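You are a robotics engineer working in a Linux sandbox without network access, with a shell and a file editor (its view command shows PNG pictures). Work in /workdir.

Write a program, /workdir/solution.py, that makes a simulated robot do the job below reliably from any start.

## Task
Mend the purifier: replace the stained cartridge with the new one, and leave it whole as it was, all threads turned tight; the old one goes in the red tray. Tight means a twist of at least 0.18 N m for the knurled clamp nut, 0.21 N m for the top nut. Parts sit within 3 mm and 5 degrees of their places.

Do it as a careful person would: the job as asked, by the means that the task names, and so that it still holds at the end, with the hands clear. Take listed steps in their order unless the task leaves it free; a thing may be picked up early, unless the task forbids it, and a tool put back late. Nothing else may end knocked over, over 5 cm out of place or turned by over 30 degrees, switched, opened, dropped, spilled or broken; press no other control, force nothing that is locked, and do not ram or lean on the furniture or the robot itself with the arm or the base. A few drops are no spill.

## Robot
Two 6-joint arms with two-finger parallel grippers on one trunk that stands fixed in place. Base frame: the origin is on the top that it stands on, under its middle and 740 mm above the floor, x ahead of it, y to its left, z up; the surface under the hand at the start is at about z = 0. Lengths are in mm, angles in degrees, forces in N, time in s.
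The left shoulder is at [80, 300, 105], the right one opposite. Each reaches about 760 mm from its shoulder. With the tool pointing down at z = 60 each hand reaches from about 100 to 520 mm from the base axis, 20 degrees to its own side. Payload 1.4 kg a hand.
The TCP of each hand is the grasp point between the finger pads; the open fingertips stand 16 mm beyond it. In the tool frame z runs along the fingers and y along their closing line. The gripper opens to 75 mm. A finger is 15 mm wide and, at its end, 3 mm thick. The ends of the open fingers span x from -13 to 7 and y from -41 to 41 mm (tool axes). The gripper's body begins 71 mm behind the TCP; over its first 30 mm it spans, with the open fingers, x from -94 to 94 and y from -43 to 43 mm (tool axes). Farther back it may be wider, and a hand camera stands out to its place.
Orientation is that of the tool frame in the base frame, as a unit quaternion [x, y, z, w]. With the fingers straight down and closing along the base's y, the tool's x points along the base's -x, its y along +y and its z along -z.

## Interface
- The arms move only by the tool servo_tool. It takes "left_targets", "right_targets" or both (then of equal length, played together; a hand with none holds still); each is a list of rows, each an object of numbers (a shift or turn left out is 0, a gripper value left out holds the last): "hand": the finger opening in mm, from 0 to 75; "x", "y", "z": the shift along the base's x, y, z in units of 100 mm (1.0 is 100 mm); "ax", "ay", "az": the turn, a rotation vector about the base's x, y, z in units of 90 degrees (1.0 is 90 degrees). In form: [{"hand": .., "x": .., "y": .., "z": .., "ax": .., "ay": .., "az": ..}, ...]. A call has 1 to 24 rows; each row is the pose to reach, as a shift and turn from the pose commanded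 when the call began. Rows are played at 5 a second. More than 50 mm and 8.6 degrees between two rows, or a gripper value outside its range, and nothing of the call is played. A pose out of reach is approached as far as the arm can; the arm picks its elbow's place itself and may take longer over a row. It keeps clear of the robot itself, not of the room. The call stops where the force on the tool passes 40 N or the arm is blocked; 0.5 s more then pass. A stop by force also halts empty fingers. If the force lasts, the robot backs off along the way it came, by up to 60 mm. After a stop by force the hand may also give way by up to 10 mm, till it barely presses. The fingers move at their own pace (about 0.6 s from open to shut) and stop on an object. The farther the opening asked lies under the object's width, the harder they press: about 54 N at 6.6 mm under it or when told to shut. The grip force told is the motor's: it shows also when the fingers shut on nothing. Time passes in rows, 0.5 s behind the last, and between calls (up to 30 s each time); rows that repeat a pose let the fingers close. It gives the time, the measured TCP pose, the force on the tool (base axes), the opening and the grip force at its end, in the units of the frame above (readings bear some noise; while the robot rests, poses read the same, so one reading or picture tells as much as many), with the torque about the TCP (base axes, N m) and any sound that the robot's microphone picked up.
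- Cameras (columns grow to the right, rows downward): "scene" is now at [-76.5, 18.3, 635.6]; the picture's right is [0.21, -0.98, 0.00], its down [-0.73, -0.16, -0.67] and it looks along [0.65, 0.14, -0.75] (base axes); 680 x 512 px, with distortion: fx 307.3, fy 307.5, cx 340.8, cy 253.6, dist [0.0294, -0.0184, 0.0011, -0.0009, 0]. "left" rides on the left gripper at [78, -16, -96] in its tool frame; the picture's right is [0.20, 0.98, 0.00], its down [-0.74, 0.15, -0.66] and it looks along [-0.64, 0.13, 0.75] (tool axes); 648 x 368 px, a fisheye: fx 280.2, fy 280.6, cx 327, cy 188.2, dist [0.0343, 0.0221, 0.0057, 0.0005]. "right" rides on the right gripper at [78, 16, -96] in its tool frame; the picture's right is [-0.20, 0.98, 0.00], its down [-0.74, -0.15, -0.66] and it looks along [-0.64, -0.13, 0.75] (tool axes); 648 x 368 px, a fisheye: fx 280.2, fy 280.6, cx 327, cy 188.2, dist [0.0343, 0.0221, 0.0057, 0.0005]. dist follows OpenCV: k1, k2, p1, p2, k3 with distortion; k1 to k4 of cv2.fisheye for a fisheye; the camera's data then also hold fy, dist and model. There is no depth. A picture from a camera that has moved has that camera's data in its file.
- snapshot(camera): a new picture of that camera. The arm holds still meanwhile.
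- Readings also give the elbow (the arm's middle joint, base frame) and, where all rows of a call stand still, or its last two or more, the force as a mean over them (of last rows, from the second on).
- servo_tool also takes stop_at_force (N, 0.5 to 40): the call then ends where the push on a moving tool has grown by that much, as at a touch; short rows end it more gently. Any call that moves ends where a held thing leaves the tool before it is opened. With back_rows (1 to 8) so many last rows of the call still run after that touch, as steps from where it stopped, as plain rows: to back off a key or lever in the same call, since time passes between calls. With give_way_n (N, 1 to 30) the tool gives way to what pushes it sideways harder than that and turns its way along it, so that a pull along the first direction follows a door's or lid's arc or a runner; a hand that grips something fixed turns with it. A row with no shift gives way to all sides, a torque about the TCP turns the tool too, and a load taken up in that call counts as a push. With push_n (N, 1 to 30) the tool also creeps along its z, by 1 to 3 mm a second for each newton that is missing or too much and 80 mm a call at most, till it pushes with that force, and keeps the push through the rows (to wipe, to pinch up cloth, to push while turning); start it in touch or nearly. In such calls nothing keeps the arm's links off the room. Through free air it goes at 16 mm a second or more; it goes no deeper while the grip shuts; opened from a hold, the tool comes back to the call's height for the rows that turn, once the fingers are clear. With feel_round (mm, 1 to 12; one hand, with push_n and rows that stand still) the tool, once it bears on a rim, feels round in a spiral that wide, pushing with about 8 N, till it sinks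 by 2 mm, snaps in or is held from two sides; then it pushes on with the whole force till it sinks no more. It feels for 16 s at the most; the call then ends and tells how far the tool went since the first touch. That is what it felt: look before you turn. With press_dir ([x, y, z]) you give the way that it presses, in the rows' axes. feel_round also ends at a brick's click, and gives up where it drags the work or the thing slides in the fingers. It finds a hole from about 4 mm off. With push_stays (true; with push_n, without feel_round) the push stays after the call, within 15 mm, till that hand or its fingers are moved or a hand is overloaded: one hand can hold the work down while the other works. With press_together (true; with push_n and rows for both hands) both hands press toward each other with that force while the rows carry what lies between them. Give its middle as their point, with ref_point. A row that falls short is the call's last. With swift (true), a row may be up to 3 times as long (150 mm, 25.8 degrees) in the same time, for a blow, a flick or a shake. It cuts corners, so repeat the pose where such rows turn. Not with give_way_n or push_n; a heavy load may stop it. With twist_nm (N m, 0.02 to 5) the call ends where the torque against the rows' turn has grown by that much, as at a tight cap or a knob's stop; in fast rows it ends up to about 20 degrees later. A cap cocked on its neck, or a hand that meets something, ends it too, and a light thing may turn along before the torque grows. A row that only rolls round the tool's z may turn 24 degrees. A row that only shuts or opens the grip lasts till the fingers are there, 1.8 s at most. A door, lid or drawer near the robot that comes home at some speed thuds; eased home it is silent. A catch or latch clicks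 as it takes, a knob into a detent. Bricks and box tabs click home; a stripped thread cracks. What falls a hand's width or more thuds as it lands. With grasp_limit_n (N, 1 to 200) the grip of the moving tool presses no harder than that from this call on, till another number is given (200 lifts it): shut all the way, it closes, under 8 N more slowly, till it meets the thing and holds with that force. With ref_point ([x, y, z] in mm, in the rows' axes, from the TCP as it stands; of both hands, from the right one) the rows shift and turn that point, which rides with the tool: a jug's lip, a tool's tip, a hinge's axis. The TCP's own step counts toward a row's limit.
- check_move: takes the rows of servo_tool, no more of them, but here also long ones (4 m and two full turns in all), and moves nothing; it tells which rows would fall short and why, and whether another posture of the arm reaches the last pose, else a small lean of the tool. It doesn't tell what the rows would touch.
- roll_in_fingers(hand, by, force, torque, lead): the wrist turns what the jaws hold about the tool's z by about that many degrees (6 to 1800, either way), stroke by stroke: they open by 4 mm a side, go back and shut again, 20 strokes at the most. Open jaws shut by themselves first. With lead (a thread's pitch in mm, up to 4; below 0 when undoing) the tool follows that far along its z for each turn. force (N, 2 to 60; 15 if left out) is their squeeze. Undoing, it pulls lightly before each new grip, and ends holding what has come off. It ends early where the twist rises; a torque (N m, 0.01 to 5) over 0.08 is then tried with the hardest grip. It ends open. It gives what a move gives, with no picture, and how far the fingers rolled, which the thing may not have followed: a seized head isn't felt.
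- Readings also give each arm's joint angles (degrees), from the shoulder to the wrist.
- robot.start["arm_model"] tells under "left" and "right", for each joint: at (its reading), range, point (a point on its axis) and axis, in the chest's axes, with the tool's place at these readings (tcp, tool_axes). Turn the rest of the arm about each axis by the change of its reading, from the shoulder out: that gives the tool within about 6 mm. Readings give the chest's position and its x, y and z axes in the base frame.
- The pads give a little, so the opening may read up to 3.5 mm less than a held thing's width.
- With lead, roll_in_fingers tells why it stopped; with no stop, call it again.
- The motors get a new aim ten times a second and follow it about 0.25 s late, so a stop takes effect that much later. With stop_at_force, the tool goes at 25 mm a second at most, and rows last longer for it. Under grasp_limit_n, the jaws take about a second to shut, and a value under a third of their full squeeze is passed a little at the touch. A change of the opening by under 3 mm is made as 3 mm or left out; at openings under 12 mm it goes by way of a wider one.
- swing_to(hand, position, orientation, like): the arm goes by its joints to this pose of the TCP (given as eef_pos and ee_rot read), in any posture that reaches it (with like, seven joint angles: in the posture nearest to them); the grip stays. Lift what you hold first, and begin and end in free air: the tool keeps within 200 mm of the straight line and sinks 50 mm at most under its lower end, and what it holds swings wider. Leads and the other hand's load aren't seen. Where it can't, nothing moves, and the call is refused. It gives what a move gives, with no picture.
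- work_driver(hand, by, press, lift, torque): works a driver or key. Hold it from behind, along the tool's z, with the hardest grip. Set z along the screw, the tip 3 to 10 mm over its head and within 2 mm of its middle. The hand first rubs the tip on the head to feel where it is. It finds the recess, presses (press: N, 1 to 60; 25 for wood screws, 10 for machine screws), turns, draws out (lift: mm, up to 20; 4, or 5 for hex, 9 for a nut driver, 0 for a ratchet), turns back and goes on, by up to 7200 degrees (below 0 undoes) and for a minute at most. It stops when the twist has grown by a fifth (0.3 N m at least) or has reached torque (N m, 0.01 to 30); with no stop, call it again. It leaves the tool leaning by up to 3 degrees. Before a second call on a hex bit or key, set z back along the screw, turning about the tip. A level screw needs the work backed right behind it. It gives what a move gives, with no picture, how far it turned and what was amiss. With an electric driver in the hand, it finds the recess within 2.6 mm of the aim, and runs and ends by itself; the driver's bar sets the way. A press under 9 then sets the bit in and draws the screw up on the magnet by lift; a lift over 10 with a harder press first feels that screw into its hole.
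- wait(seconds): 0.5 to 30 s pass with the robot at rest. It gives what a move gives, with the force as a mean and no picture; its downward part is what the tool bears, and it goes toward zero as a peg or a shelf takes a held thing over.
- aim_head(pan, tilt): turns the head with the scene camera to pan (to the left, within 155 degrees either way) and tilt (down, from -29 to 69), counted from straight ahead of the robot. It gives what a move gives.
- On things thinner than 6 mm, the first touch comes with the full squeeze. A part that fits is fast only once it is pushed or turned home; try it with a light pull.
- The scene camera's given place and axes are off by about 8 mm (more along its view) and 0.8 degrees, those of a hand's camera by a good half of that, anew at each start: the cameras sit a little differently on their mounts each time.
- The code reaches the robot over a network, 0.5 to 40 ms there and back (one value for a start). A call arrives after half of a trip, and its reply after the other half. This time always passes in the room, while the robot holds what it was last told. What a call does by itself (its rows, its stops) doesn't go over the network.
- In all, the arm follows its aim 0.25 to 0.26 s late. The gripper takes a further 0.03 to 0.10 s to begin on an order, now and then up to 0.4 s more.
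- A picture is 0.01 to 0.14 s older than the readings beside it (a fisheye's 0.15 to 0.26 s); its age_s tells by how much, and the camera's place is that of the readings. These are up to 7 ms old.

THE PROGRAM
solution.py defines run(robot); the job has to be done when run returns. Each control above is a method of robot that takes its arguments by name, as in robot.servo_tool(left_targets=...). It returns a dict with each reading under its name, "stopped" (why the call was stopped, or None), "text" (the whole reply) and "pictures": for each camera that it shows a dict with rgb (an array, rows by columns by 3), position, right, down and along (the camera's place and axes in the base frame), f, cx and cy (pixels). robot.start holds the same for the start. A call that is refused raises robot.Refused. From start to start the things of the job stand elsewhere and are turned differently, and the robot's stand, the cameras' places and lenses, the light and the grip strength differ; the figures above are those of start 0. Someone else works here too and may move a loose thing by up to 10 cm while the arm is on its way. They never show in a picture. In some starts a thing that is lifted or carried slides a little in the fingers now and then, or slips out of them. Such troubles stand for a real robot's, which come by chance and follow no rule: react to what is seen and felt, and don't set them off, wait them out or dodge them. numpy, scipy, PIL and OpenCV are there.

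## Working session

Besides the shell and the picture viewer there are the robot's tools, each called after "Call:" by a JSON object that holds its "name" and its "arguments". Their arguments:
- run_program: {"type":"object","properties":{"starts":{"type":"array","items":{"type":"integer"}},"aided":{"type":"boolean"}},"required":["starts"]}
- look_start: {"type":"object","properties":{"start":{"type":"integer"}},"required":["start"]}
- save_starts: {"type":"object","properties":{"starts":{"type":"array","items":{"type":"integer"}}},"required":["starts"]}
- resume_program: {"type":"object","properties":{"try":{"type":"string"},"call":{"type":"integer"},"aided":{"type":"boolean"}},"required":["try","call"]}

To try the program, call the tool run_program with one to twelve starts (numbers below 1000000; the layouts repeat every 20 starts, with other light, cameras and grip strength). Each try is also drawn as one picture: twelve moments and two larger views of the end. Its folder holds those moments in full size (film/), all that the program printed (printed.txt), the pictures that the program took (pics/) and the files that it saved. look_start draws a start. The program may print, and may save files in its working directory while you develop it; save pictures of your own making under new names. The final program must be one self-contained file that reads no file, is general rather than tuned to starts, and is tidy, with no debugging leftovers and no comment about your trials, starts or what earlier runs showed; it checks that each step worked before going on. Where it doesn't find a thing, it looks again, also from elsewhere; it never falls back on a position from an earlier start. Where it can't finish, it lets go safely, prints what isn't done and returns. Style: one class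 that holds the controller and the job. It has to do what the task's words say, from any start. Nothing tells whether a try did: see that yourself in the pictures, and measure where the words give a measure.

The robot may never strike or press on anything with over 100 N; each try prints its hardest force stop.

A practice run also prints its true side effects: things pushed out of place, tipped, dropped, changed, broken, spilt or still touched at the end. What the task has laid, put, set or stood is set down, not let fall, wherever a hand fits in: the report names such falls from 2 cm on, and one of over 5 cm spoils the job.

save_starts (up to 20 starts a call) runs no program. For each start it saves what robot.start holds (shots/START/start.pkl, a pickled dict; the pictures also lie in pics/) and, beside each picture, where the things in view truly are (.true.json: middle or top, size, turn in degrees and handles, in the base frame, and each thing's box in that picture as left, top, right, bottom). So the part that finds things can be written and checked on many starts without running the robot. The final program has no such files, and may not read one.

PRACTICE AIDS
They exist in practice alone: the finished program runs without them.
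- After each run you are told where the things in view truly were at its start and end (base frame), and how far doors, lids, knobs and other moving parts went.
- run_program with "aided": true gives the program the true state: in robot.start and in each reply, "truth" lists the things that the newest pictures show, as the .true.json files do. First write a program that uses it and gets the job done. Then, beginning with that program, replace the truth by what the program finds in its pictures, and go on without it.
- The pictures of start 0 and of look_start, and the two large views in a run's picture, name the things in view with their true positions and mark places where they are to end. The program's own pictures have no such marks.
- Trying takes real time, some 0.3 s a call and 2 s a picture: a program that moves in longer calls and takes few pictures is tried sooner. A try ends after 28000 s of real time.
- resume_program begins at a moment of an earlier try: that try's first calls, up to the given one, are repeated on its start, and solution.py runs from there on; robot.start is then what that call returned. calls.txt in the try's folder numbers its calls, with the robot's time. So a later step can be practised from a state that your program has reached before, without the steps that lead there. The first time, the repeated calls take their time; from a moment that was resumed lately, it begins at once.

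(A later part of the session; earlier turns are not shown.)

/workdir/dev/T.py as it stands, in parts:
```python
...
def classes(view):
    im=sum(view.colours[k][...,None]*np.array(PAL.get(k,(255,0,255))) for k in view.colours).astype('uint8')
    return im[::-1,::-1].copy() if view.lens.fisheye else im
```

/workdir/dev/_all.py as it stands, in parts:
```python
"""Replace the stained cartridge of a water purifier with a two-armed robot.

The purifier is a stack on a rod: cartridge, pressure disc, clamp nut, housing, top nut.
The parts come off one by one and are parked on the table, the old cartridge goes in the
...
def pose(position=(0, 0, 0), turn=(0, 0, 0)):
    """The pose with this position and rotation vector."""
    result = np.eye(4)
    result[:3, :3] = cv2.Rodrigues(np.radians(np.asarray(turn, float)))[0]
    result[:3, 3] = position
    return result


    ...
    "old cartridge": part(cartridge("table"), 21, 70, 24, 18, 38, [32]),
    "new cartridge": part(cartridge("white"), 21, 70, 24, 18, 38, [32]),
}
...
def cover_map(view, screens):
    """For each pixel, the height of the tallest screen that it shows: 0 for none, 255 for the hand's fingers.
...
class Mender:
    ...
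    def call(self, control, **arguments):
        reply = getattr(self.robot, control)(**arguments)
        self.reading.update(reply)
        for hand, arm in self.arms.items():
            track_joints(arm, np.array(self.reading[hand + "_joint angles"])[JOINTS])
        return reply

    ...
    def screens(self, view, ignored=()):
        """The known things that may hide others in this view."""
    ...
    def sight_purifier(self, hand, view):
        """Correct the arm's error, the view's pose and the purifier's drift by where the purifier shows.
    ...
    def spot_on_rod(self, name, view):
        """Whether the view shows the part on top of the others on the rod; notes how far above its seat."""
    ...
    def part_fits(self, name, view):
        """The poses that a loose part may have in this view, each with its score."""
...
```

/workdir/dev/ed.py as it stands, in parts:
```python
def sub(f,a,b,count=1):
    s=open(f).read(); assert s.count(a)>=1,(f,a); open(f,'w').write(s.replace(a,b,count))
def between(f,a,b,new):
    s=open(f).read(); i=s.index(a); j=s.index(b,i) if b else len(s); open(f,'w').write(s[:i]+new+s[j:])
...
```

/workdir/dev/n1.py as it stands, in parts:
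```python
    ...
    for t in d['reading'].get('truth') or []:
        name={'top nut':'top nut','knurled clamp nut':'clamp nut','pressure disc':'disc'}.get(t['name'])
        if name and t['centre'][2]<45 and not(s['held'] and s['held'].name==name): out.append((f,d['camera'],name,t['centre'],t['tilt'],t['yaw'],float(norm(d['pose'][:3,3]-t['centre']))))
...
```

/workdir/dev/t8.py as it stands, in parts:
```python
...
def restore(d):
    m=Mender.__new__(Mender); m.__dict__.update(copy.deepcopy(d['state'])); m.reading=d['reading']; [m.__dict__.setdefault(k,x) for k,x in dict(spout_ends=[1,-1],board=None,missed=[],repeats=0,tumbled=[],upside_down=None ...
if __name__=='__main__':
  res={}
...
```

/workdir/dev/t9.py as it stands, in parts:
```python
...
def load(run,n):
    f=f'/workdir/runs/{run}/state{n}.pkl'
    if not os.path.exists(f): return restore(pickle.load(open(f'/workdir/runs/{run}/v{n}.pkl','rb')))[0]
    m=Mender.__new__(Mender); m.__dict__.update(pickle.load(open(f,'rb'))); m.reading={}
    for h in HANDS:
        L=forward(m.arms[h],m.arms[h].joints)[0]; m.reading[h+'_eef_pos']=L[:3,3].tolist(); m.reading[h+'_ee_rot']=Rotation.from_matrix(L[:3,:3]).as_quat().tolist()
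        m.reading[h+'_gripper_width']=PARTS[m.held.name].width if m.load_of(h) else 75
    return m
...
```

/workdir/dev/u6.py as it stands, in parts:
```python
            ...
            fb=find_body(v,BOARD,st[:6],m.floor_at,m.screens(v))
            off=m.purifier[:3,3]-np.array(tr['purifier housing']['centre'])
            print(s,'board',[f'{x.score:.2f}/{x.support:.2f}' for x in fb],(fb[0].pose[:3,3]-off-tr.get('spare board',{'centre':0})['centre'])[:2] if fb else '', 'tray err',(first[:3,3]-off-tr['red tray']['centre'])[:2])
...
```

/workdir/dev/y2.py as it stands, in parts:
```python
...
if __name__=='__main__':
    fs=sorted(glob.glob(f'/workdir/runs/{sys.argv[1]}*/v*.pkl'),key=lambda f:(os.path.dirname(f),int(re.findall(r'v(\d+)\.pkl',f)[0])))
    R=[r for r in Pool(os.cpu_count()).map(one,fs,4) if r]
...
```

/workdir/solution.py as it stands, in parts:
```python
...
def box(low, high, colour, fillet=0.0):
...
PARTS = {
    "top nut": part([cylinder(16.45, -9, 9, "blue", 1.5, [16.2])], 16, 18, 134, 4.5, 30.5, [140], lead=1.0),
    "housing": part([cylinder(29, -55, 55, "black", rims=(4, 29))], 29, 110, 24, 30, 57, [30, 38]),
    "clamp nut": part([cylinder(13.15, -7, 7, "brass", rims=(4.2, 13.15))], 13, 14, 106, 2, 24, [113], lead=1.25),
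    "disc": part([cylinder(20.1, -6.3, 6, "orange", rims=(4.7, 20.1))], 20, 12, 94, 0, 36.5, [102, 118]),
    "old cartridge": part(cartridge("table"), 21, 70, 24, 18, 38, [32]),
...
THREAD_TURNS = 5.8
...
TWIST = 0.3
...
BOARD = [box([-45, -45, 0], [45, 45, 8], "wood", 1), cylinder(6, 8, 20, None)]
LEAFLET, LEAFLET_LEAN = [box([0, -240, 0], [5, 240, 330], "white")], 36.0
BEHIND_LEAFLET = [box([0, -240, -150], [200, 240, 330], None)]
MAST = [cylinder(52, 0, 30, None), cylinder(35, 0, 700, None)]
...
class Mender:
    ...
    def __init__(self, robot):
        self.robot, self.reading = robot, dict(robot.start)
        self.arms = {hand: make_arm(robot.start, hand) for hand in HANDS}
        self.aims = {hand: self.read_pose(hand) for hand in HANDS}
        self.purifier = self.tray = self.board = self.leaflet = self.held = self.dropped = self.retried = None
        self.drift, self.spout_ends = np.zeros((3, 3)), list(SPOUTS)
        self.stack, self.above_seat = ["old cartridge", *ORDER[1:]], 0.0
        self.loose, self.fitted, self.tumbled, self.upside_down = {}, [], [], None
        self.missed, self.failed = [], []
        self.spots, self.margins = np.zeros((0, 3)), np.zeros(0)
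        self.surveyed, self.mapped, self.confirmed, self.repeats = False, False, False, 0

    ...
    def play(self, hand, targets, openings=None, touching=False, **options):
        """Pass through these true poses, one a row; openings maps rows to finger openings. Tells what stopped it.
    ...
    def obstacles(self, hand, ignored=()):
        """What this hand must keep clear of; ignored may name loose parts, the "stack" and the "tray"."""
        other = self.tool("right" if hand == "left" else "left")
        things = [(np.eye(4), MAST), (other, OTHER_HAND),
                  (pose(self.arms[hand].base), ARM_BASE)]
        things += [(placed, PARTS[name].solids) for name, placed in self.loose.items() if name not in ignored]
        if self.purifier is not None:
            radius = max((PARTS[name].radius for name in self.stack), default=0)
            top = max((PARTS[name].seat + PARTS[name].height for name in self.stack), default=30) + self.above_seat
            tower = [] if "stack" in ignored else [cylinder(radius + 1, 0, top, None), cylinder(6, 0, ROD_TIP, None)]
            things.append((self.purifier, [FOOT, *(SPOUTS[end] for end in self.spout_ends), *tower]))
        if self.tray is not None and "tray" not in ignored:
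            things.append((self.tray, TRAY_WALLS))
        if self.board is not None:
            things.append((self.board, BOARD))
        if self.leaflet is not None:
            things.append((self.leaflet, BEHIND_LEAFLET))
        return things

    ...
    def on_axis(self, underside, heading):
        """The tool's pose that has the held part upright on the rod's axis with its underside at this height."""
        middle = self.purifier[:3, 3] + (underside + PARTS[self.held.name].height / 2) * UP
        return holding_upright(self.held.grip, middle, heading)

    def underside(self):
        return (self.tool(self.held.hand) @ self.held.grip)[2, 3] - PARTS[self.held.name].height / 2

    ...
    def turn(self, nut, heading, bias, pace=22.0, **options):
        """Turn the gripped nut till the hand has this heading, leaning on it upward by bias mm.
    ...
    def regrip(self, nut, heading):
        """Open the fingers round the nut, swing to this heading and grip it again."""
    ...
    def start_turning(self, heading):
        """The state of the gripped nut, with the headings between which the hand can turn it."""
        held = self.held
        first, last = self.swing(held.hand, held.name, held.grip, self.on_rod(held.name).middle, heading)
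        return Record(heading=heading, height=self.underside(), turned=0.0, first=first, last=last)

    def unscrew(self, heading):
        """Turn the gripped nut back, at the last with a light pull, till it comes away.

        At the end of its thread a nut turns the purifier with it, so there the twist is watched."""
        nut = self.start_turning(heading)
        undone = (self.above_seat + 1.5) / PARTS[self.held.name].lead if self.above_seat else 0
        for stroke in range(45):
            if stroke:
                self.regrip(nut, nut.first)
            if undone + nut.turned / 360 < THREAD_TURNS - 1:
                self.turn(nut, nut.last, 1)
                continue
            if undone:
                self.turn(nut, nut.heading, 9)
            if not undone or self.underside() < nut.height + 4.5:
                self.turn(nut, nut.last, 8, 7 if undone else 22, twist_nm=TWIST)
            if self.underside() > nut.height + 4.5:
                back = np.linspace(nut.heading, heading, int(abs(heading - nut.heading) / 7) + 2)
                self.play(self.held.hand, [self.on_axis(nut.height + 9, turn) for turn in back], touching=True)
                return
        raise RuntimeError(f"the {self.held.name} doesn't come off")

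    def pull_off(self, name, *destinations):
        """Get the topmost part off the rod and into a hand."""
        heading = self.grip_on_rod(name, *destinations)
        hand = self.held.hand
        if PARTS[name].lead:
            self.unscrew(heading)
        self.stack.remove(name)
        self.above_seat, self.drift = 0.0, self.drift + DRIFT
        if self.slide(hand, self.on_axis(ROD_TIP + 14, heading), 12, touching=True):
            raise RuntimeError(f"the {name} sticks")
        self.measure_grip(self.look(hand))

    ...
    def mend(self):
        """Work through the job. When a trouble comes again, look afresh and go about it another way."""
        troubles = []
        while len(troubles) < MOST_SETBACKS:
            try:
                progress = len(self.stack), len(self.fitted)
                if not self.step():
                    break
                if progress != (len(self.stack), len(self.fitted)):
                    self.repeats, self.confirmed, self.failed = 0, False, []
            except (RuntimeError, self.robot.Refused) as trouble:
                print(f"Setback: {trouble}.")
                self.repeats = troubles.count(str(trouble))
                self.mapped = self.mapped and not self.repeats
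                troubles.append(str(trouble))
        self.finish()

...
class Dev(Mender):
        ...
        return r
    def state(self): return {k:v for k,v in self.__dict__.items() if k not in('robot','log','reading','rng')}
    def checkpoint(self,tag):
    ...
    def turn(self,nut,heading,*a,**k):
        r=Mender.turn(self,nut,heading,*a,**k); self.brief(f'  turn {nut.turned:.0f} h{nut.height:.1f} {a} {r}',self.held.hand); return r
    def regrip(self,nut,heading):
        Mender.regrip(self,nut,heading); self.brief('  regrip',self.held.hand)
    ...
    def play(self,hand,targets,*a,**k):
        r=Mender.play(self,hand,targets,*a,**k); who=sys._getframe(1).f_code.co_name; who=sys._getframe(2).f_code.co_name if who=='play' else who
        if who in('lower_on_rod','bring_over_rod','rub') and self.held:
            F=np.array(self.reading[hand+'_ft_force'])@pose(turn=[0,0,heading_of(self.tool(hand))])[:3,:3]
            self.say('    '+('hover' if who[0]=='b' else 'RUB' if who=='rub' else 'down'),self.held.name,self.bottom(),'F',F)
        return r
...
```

```bash
cd /workdir/runs; awk -F'[[ ]' '$2>=660 && $2<=870' 030_start94/log.txt | grep -v "TRUTH \(pre\|knu\)\|regrip\|hover\|  down\|travel\|! servo" | awk '/TRUTH/{k=$0; sub(/^[^ ]* [^ ]* */,"",k); if(k==last) next; last=k} /turn/{n++; if(n%4) next} {print}' | cut -c1-140 | head -90
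```

```text
[660 t1076]   grip top nut S0.81 [-0.6  0.1  0.1] [-0.1 -0.   0.1] s0.81 n39 w 30.4
[660 t1076]   sight left 138 [0.3 1.1 0.7] [ 0.1 -0.1  0.1] s0.81 n138 drift [-0.2 -0.5] -0.1
[661 t1080]     RUB top nut [  2.5  -0.5 144.4] F [3.9 1.  1.8]
[663 t1084]     RUB top nut [ -1.6  -0.3 142.8] F [-2.   0.9 -0.9]
[666 t1085]   grip top nut S0.81 [ 0.5 -0.1 -0.2] [-0.2  0.   0.1] s0.81 n39 w 30.4
[666 t1085]   sight left 141 [-0.7 -0.8 -0.2] [-0.2 -0.  -0. ] s0.82 n141 drift [0.3 0.3] 0.1
[666 t1085]   GATE top nut 139.8 calls 9 [ -1.   -0.6 139.7]
[673 t1102]   turn -446 h138.4 (-3, 22)  [ -1.4  -1.4 137.8] hd -116.4 F [-4.4, 2.8, 0.5] T [-0.05, 0.18, 0.05] w 30.8
[680 t1116]   sight left 143 [ 0.2 -0.4  0.7] [ 0.  -0.2  0. ] s0.92 n143 drift [-0.3  0.6] -1.0
[682 t1122]   turn -955 h137.0 (-3, 22)  [ -1.   -2.5 135.4] hd -116.4 F [1.2, -2.7, 0.4] T [0.27, 0.3, 0.05] w 30.8
[685 t1127]   sight left 140 [-0.1 -0.2  0.7] [-0.  -0.1 -0. ] s0.93 n140 drift [0.6 0.3] 0.0
[690 t1137]   sight left 145 [-0.2 -0.1  0.1] [ 0.1 -0.1 -0. ] s0.91 n145 drift [0.8 0.5] 0.1
[693 t1143]   sight left 142 [ 0.  -0.1  0.1] [ 0.3  0.3 -0. ] s0.91 n142 drift [-0.4  0.5] 0.0
[693 t1143]   turn -1464 h135.6 (-3, 22)  [ -2.6  -3.6 134.9] hd -116.1 F [-0.1, -1.1, 0.2] T [0.17, 0.36, 0.02] w 30.8
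[696 t1148]   sight left 141 [-0.   0.2  0. ] [-0.1  0.1  0. ] s0.92 n141 drift [ 0.1 -0.9] -0.4
[699 t1154]   sight left 144 [ 0.   0.1 -0.1] [-0. -0. -0.] s0.91 n144 drift [-0.2 -0.4] 0.2
[702 t1164]   sight left 135 [-0.   0.1  0. ] [-0.4 -0.2 -0. ] s0.86 n135 drift [ 0.3 -0.8] 0.3
[705 t1172]   sight left 148 [ 0.   0.1 -0.6] [-0.1 -0.1 -0. ] s0.90 n148 drift [-0.3 -0.4] 1.5
[705 t1172]   turn -1898 h134.4 (-3, 5) stopped in row 17 (left hand): the torque grew by the amount asked; the commanded pose is now the me
[714 t1200]   sight left 143 [ 0.2 -0.3 -1. ] [-0.1 -0.4  0. ] s0.92 n143 drift [-0.6  1.3] -1.5
[714 t1200]   turn -2174 h133.6 (-3, 5) stopped in row 2 (left hand): the torque grew by the amount asked; the commanded pose is now the mea
[717 t1203]   sight left 89 [ 0.2  0.1 -0.2] [0. 0. 0.] s0.87 n89 drift [-0.2 -0.1] -0.0
[717 t1203]   on rod top nut False -0.37 s0.85 n61
[717 t1203] SETBACK RuntimeError('the top nut is not on its seat') ['step:1895', 'put_on:1843']
[717 t1203] checkpoint stack ['top nut'] held None fitted 4 wall 6178
[720 t1208]   sight left 94 [-0.3 -0.  -0.1] [ 0.2 -0.3  0. ] s0.85 n94 drift [0.4 0. ] -0.0
[720 t1208]   on rod top nut True -0.38 s0.96 n69
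[723 t1211]   sight left 133 [-0.2 -0.1 -0.3] [ 0.  -0.1  0.1] s0.80 n133 drift [0.1 0.1] -0.1
[726 t1214]   before shut top nut [ -0.1  -0.2 148.2] hd -53.0 F [0.1, 0.0, 0.3] T [0.03, -0.04, 0.07] w 53.9
[727 t1216]   shut True [ -0.9  -1.3 133.2] hd -53.4 F [-1.9, -0.4, -0.4] T [-0.03, -0.07, 0.11] w 30.8
[729 t1217]   grip top nut S0.85 [-0.6  0.4  0.3] [-0.4  0.2  0.3] s0.85 n44 w 30.8
[729 t1217]   sight left 145 [-0.1  0.1  0.2] [ 0.  -0.1  0. ] s0.86 n145 drift [ 0.  -0.1] -0.1
[729 t1217]   GATE top nut 139.8 calls 2 [ -0.2  -1.2 133.6]
[735 t1224]   sight left 83 [ 0.7 -0.  -1. ] [-0.  -0.1  0. ] s0.82 n83 drift [-0.4  0. ] -0.0
[735 t1224]   on rod top nut False -0.43 s0.89 n64
[735 t1224] SETBACK RuntimeError('the top nut is not on its seat') ['step:1895', 'put_on:1843']
[735 t1224] checkpoint stack ['top nut'] held None fitted 4 wall 6298
[738 t1230]   spot old cartridge True [ 251.8 -274.3   37.5] [0. 0. 1.] ['0.45/0.48', '0.44/0.47', '0.41/0.66']
[738 t1230]   spot tray True [ 254.8 -274.2   -0. ] ['1.00/0.92']
[738 t1230] checkpoint stack ['top nut'] held None fitted 4 wall 6317
[740 t1236]   sight right 160 [-0.   1.1  0.2] [-0.1 -0.4  0. ] s0.94 n160 drift [ 0.1 -0.6] 0.0
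[740 t1236]   on rod top nut True -0.95 s0.90 n65
[743 t1239]   sight right 188 [ 0.6 -0.5 -0. ] [ 0.  -0.1 -0. ] s0.89 n188 drift [-0.3  0.3] 0.0
[746 t1243]   before shut top nut [  0.2  -0.1 147.1] hd 82.4 F [-0.2, -1.9, -0.1] T [0.0, -0.01, 0.01] w 53.9
[747 t1244]   shut True [ -1.   -0.3 133.8] hd 82.6 F [-2.8, -0.4, 0.3] T [0.06, -0.51, -0.08] w 30.8
[749 t1245]   sight right 200 [-0.1  0.4  0.2] [-0.1 -0.3  0. ] s0.88 n200 drift [ 3.4 -9.2] 14.2
[751 t1250]   turn 124 h134.2 (1,)  [ -0.8  -1.1 135. ] hd -253.4 F [0.1, 0.9, 1.2] T [0.03, -0.47, -0.01] w 30.4
[759 t1268]   turn 540 h135.3 (1,)  [  1.2  -1.3 134.6] hd -253.3 F [-2.8, -1.8, -4.4] T [0.26, -0.49, -0.01] w 30.4
[767 t1286]   turn 956 h136.5 (1,)  [ -0.7  -1.2 136.8] hd -253.1 F [-2.8, -0.4, -2.7] T [0.04, -0.38, 0.0] w 30.4
[775 t1304]   turn 1372 h137.7 (1,)  [  0.3  -2.4 137.5] hd -253.3 F [-4.1, -1.8, -2.8] T [0.08, -0.54, -0.02] w 30.8
[783 t1320]   sight right 182 [-0.2  0.3 -0.2] [-0.1 -0.6  0. ] s0.86 n182 drift [ 2.1 -3. ] -0.1
[783 t1320]   turn 1683 h138.5 (8, 7)  [ -1.   -0.2 139.9] hd -253.3 F [-2.0, -0.9, -4.3] T [0.03, -0.43, -0.01] w 30.8
[789 t1336]   turn 1891 h139.1 (8, 7)  [ -0.4   1.8 140.1] hd -253.2 F [-2.9, -0.9, -5.5] T [0.08, -0.41, -0.01] w 30.4
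[795 t1350]   turn 2099 h139.7 (8, 7)  [  0.7   2.1 139.7] hd -253.1 F [-2.6, 0.9, -5.7] T [0.17, -0.36, -0.03] w 30.4
[801 t1360]   grip top nut S0.83 [-3.1 -0.3 -1.7] [-0.  -0.6 -0. ] s0.83 n44 w 31.1
[801 t1360] checkpoint stack ['housing'] held top nut fitted 4 wall 7076
[803 t1365]   grip top nut S0.87 [ 0.9 -0.2 -0.6] [ 0.1 -0.5 -0.1] s0.87 n45 w 31.1
[806 t1369]   press 0.2 [-152.6   87.5    0.2] hd 69.5 F [-0.6, -1.1, 4.7] T [-0.05, 0.08, 0.04] w 31.1
[808 t1372] checkpoint stack ['housing'] held None fitted 4 wall 7129
[811 t1374]   spot top nut True [179.2  21.   10.2] [0. 0. 1.] ['1.00/0.94']
[814 t1377]   spot top nut True [179.8  20.8  10.4] [0. 0. 1.] ['1.00/0.83']
[817 t1380]   before shut top nut [-152.8   85.4   14.1] hd 69.8 F [1.1, 0.8, 0.3] T [-0.02, 0.01, 0.06] w 53.9
[818 t1382]   shut True [-152.6   85.3    0.6] hd 69.7 F [0.3, -0.1, -0.5] T [-0.02, 0.01, -0.01] w 30.8
[820 t1383]   grip top nut S0.80 [ 2.3 -0.5  0.2] [ 0.  -0.8 -0. ] s0.30 n15 w 30.8
[822 t1389]   grip top nut S0.86 [-0.7  0.1  0.3] [-0.2 -0.3  0.1] s0.86 n38 w 30.8
[822 t1389]   sight right 164 [ 0.2  0.3 -0.1] [ 0.  -0.3 -0. ] s0.80 n164 drift [-0.7 -0.9] 0.2
[824 t1390]   grip top nut S0.89 [-0.1  0.1  0.1] [-0.1 -0.   0. ] s0.89 n39 w 30.8
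[824 t1390]   sight right 168 [-0.3 -0.2  0.2] [ 0. -0.  0.] s0.80 n168 drift [0.3 0.2] -0.1
[830 t1397]   grip top nut S0.86 [-0.2  0.   0.1] [-0.3  0.1  0.1] s0.86 n38 w 30.8
[830 t1397]   sight right 160 [ 0.2 -0.3  0.2] [ 0.1 -0.2 -0.1] s0.77 n160 drift [-0.2  0.2] 0.1
[830 t1397]   GATE top nut 139.8 calls 4 [  0.4   0.6 138.7]
[833 t1404]   turn -216 h138.1 (-3, 22)  [ -1.5  -0.2 138.6] hd -31.1 F [-3.7, -2.4, -0.7] T [0.33, -0.41, 0.0] w 30.8
[841 t1425]   turn -791 h136.5 (-3, 22)  [ -2.5   0.4 136.2] hd -31.1 F [-0.1, 0.9, 2.7] T [0.21, -0.13, 0.01] w 30.8
[849 t1446]   turn -1365 h134.9 (-3, 22)  [ -2.4   0.5 135.4] hd -30.8 F [-1.4, -0.4, 1.7] T [0.13, 0.05, 0.01] w 30.8
[857 t1470]   turn -1905 h133.4 (-3, 5)  [ -2.6   0.2 133.4] hd 3.2 F [-1.2, -0.3, 0.4] T [0.01, 0.02, -0.01] w 30.8
[865 t1495]   turn -2169 h132.7 (-3, 5) stopped in row 3 (right hand): the torque grew by the amount asked; the commanded pose is now the me
[868 t1498]   sight right 155 [ 0.6 -0.6  0.4] [ 0.2  0.2 -0. ] s0.82 n155 drift [-1.5  1.5] 0.2
[868 t1498]   on rod top nut True -1.1 s0.88 n63
[868 t1498] checkpoint stack ['top nut'] held None fitted 5 wall 8021
[869 t1503] END fitted 5 wall 8032
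```

```bash
cd /workdir/runs; awk -F'[[ ]' '$2>=72 && $2<=125' 030_start84/log.txt | grep -v "regrip\|travel\|TRUTH" | cut -c1-140 | head -24; echo; for s in 84 86 87 88 89 90 91 92 94 95; do echo "$s $(grep GATE 030_start$s/log.txt | awk '{for(i=1;i<=NF;i++) if($i=="calls") printf "%s:%s ",$4,$(i+1)}') rubs $(grep RUB 030_start$s/log.txt | awk '{print $4}' | sort | uniq -c | tr -s ' \n' ' ')"; done; grep "RUB housing" 030_start*/log.txt | cut -c1-90
```

```text
[72 t130] INDUCED top nut [361.2 -44.  206.2]
[72 t130] checkpoint stack ['housing'] held None fitted 0 wall 727
[74 t131]   sight right 109 [0.5 0.1 0.2] [-0.2  0.1 -0. ] s0.66 n109 drift [-0.8 -0.1] 0.4
[74 t131]   on rod top nut False 0.0 s0.06 n4
[75 t131]   spot top nut False   ['0.51/0.50', '0.50/0.47', '0.48/0.49']
[77 t136]   spot top nut True [353.6 -58.1 153. ] [-0.1 -1.   0. ] ['0.75/0.65', '0.60/0.59', '0.55/0.32']
[77 t136] checkpoint stack ['housing'] held None fitted 0 wall 753
[79 t165]   sight right 63 [-0.3 -1.1  1.7] [-0.1 -0.2 -0. ] s0.89 n63 drift [0.  0.4] -0.0
[79 t165]   spot top nut True [354.9 -52.9 149.6] [-0.3 -0.9  0.2] ['0.69/0.74', '0.63/0.61', '0.52/0.31']
[82 t177]   sight right 65 [-0.   0.2 -0.8] [ 0.1 -0.   0. ] s0.93 n65 drift [ 0.  -0.1] -0.0
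[82 t177]   spot top nut False   ['0.25/0.25', '0.18/0.85', '0.17/0.76']
[84 t182]   spot top nut True [354.3 -59.1 153. ] [-0.1 -1.   0. ] ['0.67/0.68', '0.58/0.36', '0.54/0.56']
[87 t213]   sight right 60 [ 0.  -0.1  1.1] [-0.1 -0.  -0. ] s0.87 n60 drift [-0.   0.1] -0.0
[87 t213]   spot top nut False   ['0.78/0.51', '0.50/0.28', '0.48/0.26']
[90 t217]   sight right 135 [-0.1  0.1 -0.6] [ 0.1  0.2 -0.1] s0.78 n135 drift [ 0.1 -0.1] 0.2
[90 t217]   spot top nut True [355.5 -48.3 147.2] [-0.1 -1.   0. ] ['0.84/0.78', '0.83/0.63', '0.39/0.52']
[93 t233]   sight right 55 [ 0.3 -0.1  0.2] [-0.1 -0.   0. ] s0.74 n55 drift [-0.1  0. ] -0.0
[93 t233]   spot top nut True [357.  -46.5 146.5] [-0.2 -1.   0. ] ['0.68/0.61', '0.59/0.38', '0.59/0.38']
[97 t238]   sight right 129 [-0.1  0.6 -0.6] [ 0.   0.2 -0.1] s0.81 n129 drift [ 0.  -0.2] 0.1
[97 t238]   spot top nut True [356.5 -47.2 147.4] [-0.2 -1.   0. ] ['0.61/0.62', '0.39/0.54', '0.31/0.44']
[97 t238]   before shut top nut [ -5.7  -9.4 148.8] hd 77.9 F [1.1, 0.6, 0.3] T [0.01, 0.02, -0.02] w 53.8
[98 t240]   shut True [ -5.   -4.8 137.9] hd 78.0 F [-0.1, -0.5, -0.2] T [0.04, 0.01, -0.01] w 32.6
[100 t242]   grip top nut S0.73 [ 4.2 -1.3 -0.7] [  0.1 -38.2  -0.2] s0.56 n28 w 32.6
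[102 t247]   grip top nut S0.79 [-1.3  0.   1.2] [-0.   0.1 -0.3] s0.64 n32 w 32.6

84 new:15 disc:10 clamp:14 clamp:10 housing:26 top:4  rubs  3 clamp 1 housing 
86 new:21 disc:13 clamp:8 housing:19 top:6  rubs  1 disc 1 top 
87 new:21 disc:10 clamp:8 housing:17 top:4  rubs 
88 new:24 disc:14 clamp:7 housing:20 top:3  rubs  1 disc 
89 new:22 disc:10 clamp:8 housing:25 top:4  rubs  1 housing 
90 new:21 disc:10 clamp:10 housing:19 top:8  rubs  1 clamp 1 top 
91 new:20 disc:13 clamp:7 housing:24 top:3  rubs  1 disc 1 housing 
92 new:19 disc:10 clamp:7 housing:20 top:4  rubs 
94 new:22 disc:12 clamp:9 clamp:10 housing:19 top:9 top:2 top:4  rubs  1 clamp 2 top 
95 new:26 disc:13 clamp:8 housing:18 top:8  rubs  1 new 2 top 
030_start84/log.txt:[564 t1007]     RUB housing [ 0.6  0.2 28.9] F [-0.7  0.6 -1.3]
030_start89/log.txt:[439 t712]     RUB housing [ 0.3  0.1 28.3] F [-1.5 -0.4 -1.7]
030_start91/log.txt:[412 t695]     RUB housing [-1.1 -0.2 35.5] F [1.5 1.  0.6]
```

```bash
cd /workdir/dev; cat > c1.py <<'E'
"c1.py name run:call... : view with cover map and colour map"
from t8 import *
name=sys.argv[1]; ims=[]
for a in sys.argv[2:]:
    r,n=a.split(':'); d=pickle.load(open(f'/workdir/runs/{r}/v{n}.pkl','rb')); m,v=restore(d)
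    cov=cover_map(v,m.screens(v,['stack',name])); im=np.clip(v.image[::-1,::-1,::-1],0,255).astype('uint8').copy()
    c=classes(v); c[cov[::-1,::-1]>100]//=3; ims.append(np.hstack([im,c]))
cv2.imwrite('/workdir/pics/a.png',np.vstack(ims))
E
python c1.py "top nut" 030_start94:717
```

```text
(no output)
```

View /workdir/pics/a.png

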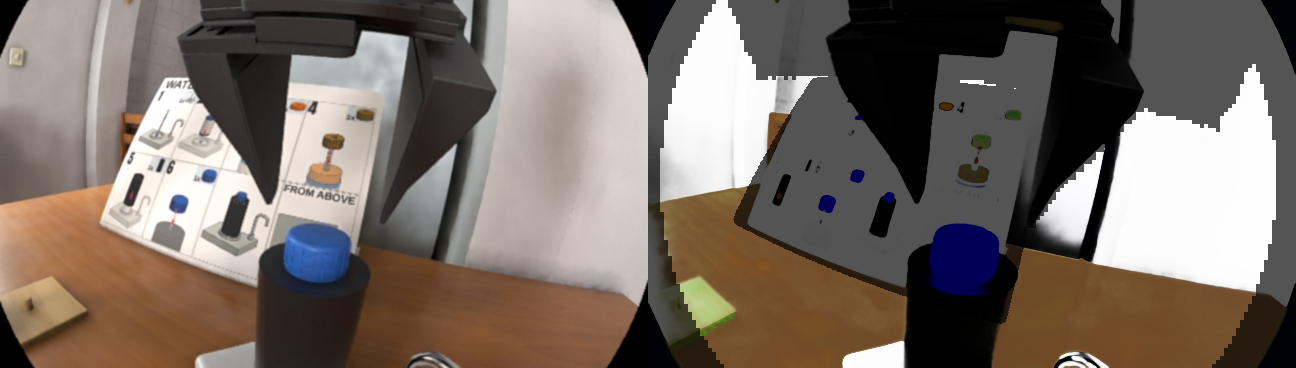

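```bash
cd /workdir/dev; cat > c2.py <<'E'
"c2.py run : part_fits / spot_on_rod with and without the leaflet as a screen, against the truth"
from t8 import *
import re,T
from multiprocessing import Pool
NAMES={'top nut':'top nut','housing':'purifier housing','clamp nut':'knurled clamp nut','disc':'pressure disc','old cartridge':'stained cartridge','new cartridge':'new cartridge'}
def one(job):
    f,kind,name=job; d=pickle.load(open(f,'rb')); out=[]
    t=[t for t in d['reading'].get('truth') or [] if t['name']==NAMES[name]]
    for without in (0,1):
        m,v=restore(d)
        if m.leaflet is None: return None
        if without:
            s=m.screens; m.screens=lambda view,ignored=(): [x for x in s(view,ignored) if x[1] is not T.LEAFLET]
        if kind=='spot':
            fits=m.part_fits(name,v); b=max(fits,key=lambda x:x.score) if fits else None
            out.append(None if b is None else (round(float(b.score),2),b.pose[:3,3].round().tolist()))
        else:
            if d['camera']!='scene': m.sight_purifier(d['camera'],v)
            out.append((bool(m.spot_on_rod(name,v)),round(float(m.above_seat),1)))
    return f[18:],kind,name,out,t[0]['centre'] if t else None
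if __name__=='__main__':
    jobs=[]
    for r in sorted(glob.glob(f'/workdir/runs/{sys.argv[1]}*')):
        js=[(f'{r}/v{n}.pkl',k,name) for n,k,name in re.findall(r'\[(\d+) t\d+\]   (spot|on rod) (top nut|housing|clamp nut|disc|old cartridge|new cartridge) ',open(r+'/log.txt').read())]
        jobs+=[j for j in js if os.path.exists(j[0])][:60]
    R=[r for r in Pool(2).map(one,jobs,4) if r]; print(len(R))
    for f,kind,name,(a,b),t in R:
        if kind=='spot' and ((a is None)!=(b is None) or a and norm(np.subtract(a[1],b[1]))>5) or kind!='spot' and a!=b: print(f,kind,name,a,b,'true',t)
E
time OMP_NUM_THREADS=1 OPENBLAS_NUM_THREADS=1 timeout 570 python c2.py 030
```

```text
402
start84/v77.pkl spot top nut (0.6, [354.0, -58.0, 153.0]) (0.82, [360.0, -52.0, 146.0]) true [360.0, -51.0, 149.0]
start84/v79.pkl spot top nut (0.5, [356.0, -48.0, 146.0]) (0.65, [353.0, -55.0, 149.0]) true [360.0, -51.0, 149.0]
start84/v82.pkl spot top nut None (0.99, [354.0, -53.0, 151.0]) true [360.0, -51.0, 149.0]
start84/v84.pkl spot top nut (0.82, [354.0, -59.0, 153.0]) (0.82, [360.0, -51.0, 146.0]) true [360.0, -51.0, 149.0]
start84/v173.pkl on rod clamp nut (True, 6.5) (True, 6.0) true [367.0, -41.0, 120.0]
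start85/v72.pkl on rod top nut (True, 0.1) (True, 1.7) true [338.0, 144.0, 150.0]
start85/v87.pkl spot top nut None (0.67, [437.0, 191.0, 16.0]) true [437.0, 201.0, 16.0]
start85/v96.pkl spot top nut None (0.69, [441.0, 188.0, 13.0]) true [437.0, 201.0, 16.0]
start85/v99.pkl spot top nut None (0.82, [427.0, 180.0, 10.0]) true [437.0, 201.0, 16.0]
start85/v102.pkl spot top nut None (0.7, [443.0, 187.0, 14.0]) true [437.0, 201.0, 16.0]
start85/v105.pkl spot top nut None (0.9, [445.0, 202.0, 11.0]) true [437.0, 201.0, 16.0]
start85/v108.pkl spot top nut None (0.66, [438.0, 186.0, 17.0]) true [437.0, 201.0, 16.0]
start85/v123.pkl spot top nut None (0.69, [439.0, 188.0, 15.0]) true [437.0, 201.0, 16.0]
start85/v125.pkl spot top nut None (0.69, [439.0, 188.0, 15.0]) true [437.0, 201.0, 16.0]
start85/v134.pkl spot top nut None (0.7, [443.0, 186.0, 15.0]) true [437.0, 201.0, 16.0]
start85/v137.pkl spot top nut None (0.83, [439.0, 185.0, 10.0]) true [437.0, 201.0, 16.0]
start85/v140.pkl spot top nut None (0.7, [439.0, 187.0, 16.0]) true [437.0, 201.0, 16.0]
start85/v143.pkl spot top nut None (0.65, [435.0, 190.0, 16.0]) true [437.0, 201.0, 16.0]
start85/v146.pkl spot top nut None (0.65, [436.0, 187.0, 17.0]) true [437.0, 201.0, 16.0]
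start85/v161.pkl spot top nut None (0.7, [440.0, 188.0, 15.0]) true [437.0, 201.0, 16.0]
start85/v163.pkl spot top nut None (0.72, [440.0, 188.0, 15.0]) true [437.0, 201.0, 16.0]
start85/v172.pkl spot top nut None (0.69, [439.0, 188.0, 14.0]) true [437.0, 201.0, 16.0]
start85/v175.pkl spot top nut None (0.79, [440.0, 186.0, 11.0]) true [437.0, 201.0, 16.0]
start85/v178.pkl spot top nut None (0.69, [441.0, 186.0, 16.0]) true [437.0, 201.0, 16.0]
start85/v181.pkl spot top nut None (0.85, [445.0, 206.0, 11.0]) true [437.0, 201.0, 16.0]
start85/v184.pkl spot top nut None (0.67, [438.0, 187.0, 17.0]) true [437.0, 201.0, 16.0]
start85/v199.pkl spot top nut None (0.7, [439.0, 188.0, 16.0]) true [437.0, 201.0, 16.0]
start85/v201.pkl spot top nut None (0.7, [439.0, 188.0, 16.0]) true [437.0, 201.0, 16.0]
start85/v204.pkl spot top nut None (0.46, [444.0, 189.0, 18.0]) true [437.0, 201.0, 16.0]
start86/v460.pkl on rod top nut (True, -0.4) (True, -0.5) true [179.0, 113.0, 143.0]
start88/v97.pkl on rod top nut (True, 5.2) (True, 5.4) true [401.0, 145.0, 149.0]
start88/v99.pkl on rod top nut (False, 5.2) (True, 5.9) true [401.0, 145.0, 149.0]
start88/v501.pkl on rod top nut (True, -1.2) (True, -1.0) true [401.0, 145.0, 143.0]
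start90/v75.pkl on rod top nut (False, 5.2) (True, 5.6) true [398.0, 124.0, 149.0]
start90/v452.pkl on rod top nut (True, -1.0) (True, -1.2) true [393.0, 121.0, 143.0]
start94/v717.pkl on rod top nut (False, -0.4) (True, -0.8) true [327.0, -72.0, 143.0]
start94/v735.pkl on rod top nut (False, -0.4) (True, -0.9) true [326.0, -72.0, 143.0]
real	4m55.660s
user	9m16.598s
sys	0m23.435s
```

```bash
cd /workdir/dev && cat > e4.py <<'E'
from ed import *
sub(F,'''        if self.leaflet is not None:
            things.append((self.leaflet, LEAFLET))
''','')
sub(B,'LEAFLET, LEAFLET_LEAN = [box([0, -240, 0], [5, 240, 330], "white")], 36.0\nBEHIND_LEAFLET = [box([0, -240, -150], [200, 240, 330], None)]',
      'BEHIND_LEAFLET, LEAFLET_LEAN = [box([0, -240, -150], [200, 240, 330], None)], 36.0')
between(H,"    def unscrew(self, heading):","    def pull_off(",'''    def unscrew(self, heading):
        """Turn the gripped nut back, at the last with a light pull, till it comes away.

        At the end of its thread a nut turns the purifier with it, so one that is off its seat is first pulled."""
        nut = self.start_turning(heading)
        undone = (self.above_seat + 1.5) / PARTS[self.held.name].lead if self.above_seat else 0

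        def is_off():
            return self.underside() > nut.height + 4.5

        for stroke in range(45):
            if stroke:
                self.regrip(nut, nut.first)
            near_end = undone + nut.turned / 360 > THREAD_TURNS - 1
            if undone and (near_end or not stroke):
                self.turn(nut, nut.heading, 9)
            if near_end and not is_off():
                self.turn(nut, nut.last, 8, 7 if undone else 22, twist_nm=TWIST)
            elif not is_off():
                self.turn(nut, nut.last, 1)
            if is_off():
                back = np.linspace(nut.heading, heading, int(abs(heading - nut.heading) / 7) + 2)
                self.play(self.held.hand, [self.on_axis(nut.height + 9, turn) for turn in back], touching=True)
                return
        raise RuntimeError(f"the {self.held.name} doesn't come off")

''')
s=open(I).read(); s=s.replace("except (RuntimeError, self.robot.Refused) as trouble:","except self.setbacks as trouble:"); open(I,'w').write(s)
sub(F,'''        self.robot, self.reading = robot, dict(robot.start)
''','''        self.robot, self.reading = robot, dict(robot.start)
        self.setbacks = (RuntimeError, np.linalg.LinAlgError, robot.Refused)
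''')
sub(X,"if k not in('robot','log','reading','rng')","if k not in('robot','log','reading','rng','setbacks')")
E
python e4.py; python build.py && python smoke.py 2>&1 | tail -2; awk 'length>120{print FILENAME": "FNR}' ../solution.py; python -m pyflakes ../solution.py 2>&1 | head; python - <<'E'
import re,ast
s=open('/workdir/solution.py').read(); t=ast.parse(s)
names=[n.name for n in ast.walk(t) if isinstance(n,ast.FunctionDef)]+[x.id for n in t.body if isinstance(n,ast.Assign) for tg in n.targets for x in ast.walk(tg) if isinstance(x,ast.Name)]
print('unused',[n for n in names if len(re.findall(r'\b'+n+r'\b',s))<2])
E
cat ../src/e_arm.py ../src/j_run.py; export RUN=030; source f.sh; cd ../runs; f 91 355 373 140 | grep -v TRUTH
```

```text
1942 lines
Setback: the left camera doesn't make out the purifier.
Not done: the new cartridge is not fitted; the disc is not fitted; the clamp nut is not fitted; the housing is not fitted; the top nut is not fitted; the old cartridge is not in the red tray.
python3.13: No module named pyflakes
unused ['run', '__init__']

# ---------------------------------------------------------------- the arms

JOINTS = [0, 1, 3, 4, 5, 6]
# An arm's error is a sum of joint offsets, sag of four joints, an offset of the tool, an offset
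# of the base, and play that holds only near the present posture. These are their deviations.
PLAY = np.array([0.8, 0.8, 0.8, 0.3, 0.3, 0.3])
BACKLASH = 0.4
ERROR_SPREAD = np.r_[0.7, 0.7, 0.7, 1.5, 1.5, 2.5, [0.6] * 4, [1.5] * 3, [0.4] * 3, 12, 12, 2, 1.5, PLAY]


def make_arm(start, hand):
    model, chest = start["arm_model"][hand], np.array(start["chest position"])
    tool = pose(np.array(model["tcp"]) + chest)
    tool[:3, :3] = Rotation.from_matrix(np.array(model["tool_axes"]).T).as_matrix()
    points = np.array(model["point"])[JOINTS] + chest
    return Record(rest=np.array(model["at"])[JOINTS], limits=np.array(model["range"])[JOINTS], tool=tool,
                  points=points, axes=unit(np.array(model["axis"])[JOINTS]), base=points[0] * [1, 1, 0],
                  side=1 if hand == "left" else -1, mount=MOUNTS[hand], joints=np.array(model["at"])[JOINTS],
                  error=np.zeros(len(ERROR_SPREAD)), doubt=np.diag(ERROR_SPREAD ** 2))


def forward(arm, joints):
    """The tool's pose at these joint angles, with a point on each joint's axis and that axis."""
    chain, points, axes = np.eye(4), np.empty((6, 3)), np.empty((6, 3))
    for k, (point, axis, angle) in enumerate(zip(arm.points, arm.axes, joints - arm.rest)):
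        points[k], axes[k] = chain[:3, :3] @ point + chain[:3, 3], chain[:3, :3] @ axis
        step = pose(point, axis * angle)
        step[:3, 3] -= step[:3, :3] @ point
        chain = chain @ step
    return chain @ arm.tool, points, axes


def error_slopes(tool, points, axes):
    """How each term of the arm's error shifts and turns the tool; the first six are the joints'."""
    slopes = np.zeros((6, len(ERROR_SPREAD)))
    slopes[:3, :6], slopes[3:, :6] = np.radians(np.cross(axes, tool[:3, 3] - points)).T, axes.T
    levers = tool[:3, 3] - 100 * tool[:3, 2] - points
    load = axes[:, 1] * levers[:, 0] - axes[:, 0] * levers[:, 1]
    slopes[:, 6:10] = slopes[:, 1:5] * load[1:5] / [300, 300, 100, 100]
    slopes[:3, 10:13] = slopes[3:, 13:16] = tool[:3, :3]
    slopes[:3, 16:19], slopes[:, 20:] = np.eye(3), np.eye(6)
    slopes[[0, 1, 5], 19] = np.radians(-tool[1, 3]), np.radians(tool[0, 3] - 280), 1
    return slopes


def true_tool(arm, joints):
    """Where the tool is believed to be at these joint readings, with the error and its slopes."""
    tool, points, axes = forward(arm, joints)
    slopes = error_slopes(tool, points, axes)
    error = slopes[:, :-6] @ arm.error[:-6] + play_kept(joints - arm.joints) * arm.error[-6:]
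    return Record(pose=nudged(tool, error, tool[:3, 3]), error=error, slopes=slopes, points=points)


def solve_joints(arm, target, guess=None, margin=2.0):
    """The joint readings that truly put the tool at the target, or None if it is out of reach."""
    facing = -arm.side * bearing(target[:3, 3] - arm.base)
    joints = np.array([facing, 0, 90, 60, 90, 0] if guess is None else guess, float)
    weights = np.array([1, 1, 1, 3.5, 3.5, 3.5])
    for _ in range(16):
        tool = true_tool(arm, joints)
        turn = np.degrees(cv2.Rodrigues(target[:3, :3] @ tool.pose[:3, :3].T)[0][:, 0])
        miss = weights * np.r_[target[:3, 3] - tool.pose[:3, 3], turn]
        if norm(miss) < 0.2:
            room = np.minimum(joints - arm.limits[:, 0], arm.limits[:, 1] - joints)
            return joints if room.min() > margin else None
        slopes = weights[:, None] * tool.slopes[:, :6]
        step = np.linalg.solve(slopes.T @ slopes + 0.01 * np.eye(6), slopes.T @ miss)
        joints += step * min(1, 35 / np.abs(step).max())
    return None


def play_kept(travel):
    """The play found in one posture says less the farther the joints turn from it."""
    return np.exp(-norm(travel) / 40)


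def track_joints(arm, joints):
    kept = np.r_[np.ones(len(arm.error) - 6), np.full(6, play_kept(joints - arm.joints))]
    arm.joints, arm.error = joints, arm.error * kept
    arm.doubt = arm.doubt * np.outer(kept, kept) + np.diag((1 - kept ** 2) * ERROR_SPREAD ** 2)


def share_of(fit, prior, slopes, doubt):
    """A Kalman update: the part of a fit's change that falls to one of its causes, and the doubt left of it."""
    gain = doubt @ slopes.T @ inv(prior)
    return gain @ fit.change, doubt - gain @ (prior - fit.covariance) @ gain.T


def hand_pose(point, heading, pitch):
    """The tool with its grip point here, its fingers down and leaning by pitch toward the heading."""
    return pose(point, [0, 0, heading]) @ pose(turn=[0, 180 - pitch, 0]) @ pose(-GRIP_POINT)


def heading_of(tool):
    return bearing(tool[:3, 1]) - 90


def pitch_of(tool):
    return np.degrees(np.arctan2(-tool[2, 0], -tool[2, 2]))


def grip_of(name, pitch):
    """The pose in tool axes of an upright part that is gripped at this pitch."""
    return inv(hand_pose((PARTS[name].height / 2 - PARTS[name].grip) * UP, 0, pitch))


def holding_upright(grip, middle, heading):
    """The tool's pose that has a part with this grip upright with its middle here."""
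    return pose(middle, [0, 0, heading - heading_of(inv(grip))]) @ inv(grip)


def wide_for(name):
    return min(75.0, 2 * PARTS[name].radius + 22)


def lifted(transform, height):
    return pose(height * UP) @ transform


def hand_spheres(arm, opening):
    """Spheres (x, y, z, radius) that cover the hand: those of the fingertips, and those of the rest."""
    finger = np.array([[0, 1, 4, 6], [-3, 2, -3, 9], [-8, 4, -20, 12], [-26, 4, -24, 10], [-6, 12, -48, 15],
                       [-42, 9, -50, 14], [-78, 10, -72, 15]]) + [0, opening / 2, 0, 0]
    fingers = np.stack([finger, finger * [1, -1, 1, 1]], 1).reshape(-1, 4)
    body = [[x, y, -88, 20] for x in (-74, -35, 5) for y in (-45, 0, 45)]
    body += [[0, 0, -135, 36], [0, 0, -185, 42], [45, 0, -125, 22], [84, -17 * arm.side, -104, 30]]
    return fingers[:6], np.vstack([fingers[6:], body])


def headroom(tool, spheres):
    """How far the spheres stay above the table."""
    return np.min(moved(tool, spheres[:, :3])[:, 2] - spheres[:, 3])


def stand_in(arm, name, grip, lying=False):
    """The grip on an upright stand-in for a part that is to be set down.

    With that on the table, the part is as nearly upright, or lying, as the table lets the hand come."""
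    size, sense, spheres = PARTS[name], np.sign(pitch_of(inv(grip))), hand_spheres(arm, wide_for(name))[1]
    standing, level = range(0, 21, 2), range(90, 69, -2)
    for tilt in (*level, *standing) if lying else (*standing, *level):
        height = size.radius * np.sin(np.radians(tilt)) + size.height / 2 * np.cos(np.radians(tilt))
        result = grip @ pose(turn=-sense * tilt * grip[1, :3]) @ pose((size.height / 2 - height) * UP)
        if headroom(lifted(inv(result), size.height / 2), spheres) > 8:
            return result
    return grip


def clearances(tools, spheres, obstacles):
    """For each of the tool's poses, how far the spheres stay from the obstacles."""
    centres = np.array([moved(tool, spheres[:, :3]) for tool in tools])
    gaps = [solid.distance(local) for placed, solids in obstacles for local in [moved(inv(placed), centres)]
            for solid in solids]
    return (np.min(gaps, axis=0) - spheres[:, 3]).min(1)


def backed_off(arm, tool, way, thing):
    """The tool drawn back against the way till, with its fingers shut, it can be lowered beside the thing."""
    spheres = np.vstack(hand_spheres(arm, 0))
    swept = np.vstack([spheres + np.r_[rise * tool[2, :3], 0] for rise in range(0, 41, 8)])
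    tools = [pose(-back * way) @ tool for back in range(0, 130, 2)]
    touching = np.flatnonzero(clearances(tools[:-1], swept, [thing]) < 3)
    return tools[touching.max(initial=-1) + 1]


def steps_between(first, last, length, angle):
    """Poses on the straight way from the first to the last, no farther apart than length and angle."""
    shift, turn = last[:3, 3] - first[:3, 3], turn_of(last @ inv(first))
    count = int(max(norm(shift) / length, norm(turn) / angle)) + 1
    return [nudged(first, np.r_[shift, turn] * k / count, first[:3, 3]) for k in range(1, count + 1)]


def joint_steps(arm, first, last, length, angle):
    """Like steps_between, along the straight way in joint angles."""
    count = 1
    while True:
        tools = [true_tool(arm, joints).pose for joints in np.linspace(first, last, count + 1)]
        excess = max(max(norm(b[:3, 3] - a[:3, 3]) / length, norm(turn_of(b @ inv(a))) / angle)
                     for a, b in zip(tools, tools[1:]))
        if excess <= 1:
            return tools[1:]
        count = int(count * excess) + 1



def run(robot):
    Mender(robot).mend()
[357 t619]   travel left [110.7 111.  243.8] hd -44 pitch 27 miss [-0.6  1.4 -0.1] w 55.6
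[358 t619]   grip housing S0.92 [ 0.   0.1 -0.1] [ 0.   0.  -0.1] s0.92 n181 w 55.6
[358 t619]   sight left 65 [-0.4 -0.1 -0.1] [ 0.2 -0.1  0. ] s0.93 n65 drift [0.4 0.1] -0.0
[359 t624]   travel left [159.4 161.3 243.8] hd -44 pitch 26 miss [-0.1 -0.1  1.1] w 55.6
[360 t624]   grip housing S0.92 [-0.1 -0.1  0. ] [-0.2 -0.  -0.1] s0.92 n183 w 55.6
[360 t624]   sight left 0 [0. 0. 0.] [-0.  0.  0.] s0.63 n41 drift [0. 0.] 0.0
[362 t630]   travel left [255.7 475.8 147.9] hd 42 pitch 26 miss [-0.9  0.7 -1.9] w 55.6
[363 t630]   grip housing S0.91 [ 0.1 -0.1  0. ] [-0.1 -0.  -0.2] s0.91 n180 w 55.6
[367 t635]   press -0.9 [145.3 373.6  -0.9] hd 42.0 F [-1.2, -0.1, 3.0] T [-0.08, 0.18, 0.03] w 55.6
[370 t640]   travel left [268.4 336.6 196.3] hd 10 pitch 16 miss [1.1 1.  0.4] w 74.6
[372 t646]   travel left [117.5  96.2 196.3] hd -74 pitch 16 miss [-0.8 -0.8  0.5] w 74.6
[373 t646]   sight left 224 [-0.  -0.   0.2] [0.2 0.  0. ] s0.82 n224 drift [0.8 0.3] -0.2
[373 t646] SETBACK RuntimeError('the purifier was not made out where it was expected') ['step:1895', 'put_on:1829', 'bring_over_rod:1772', '
[373 t646] checkpoint stack ['clamp nut'] held None fitted 3 wall 3498
```

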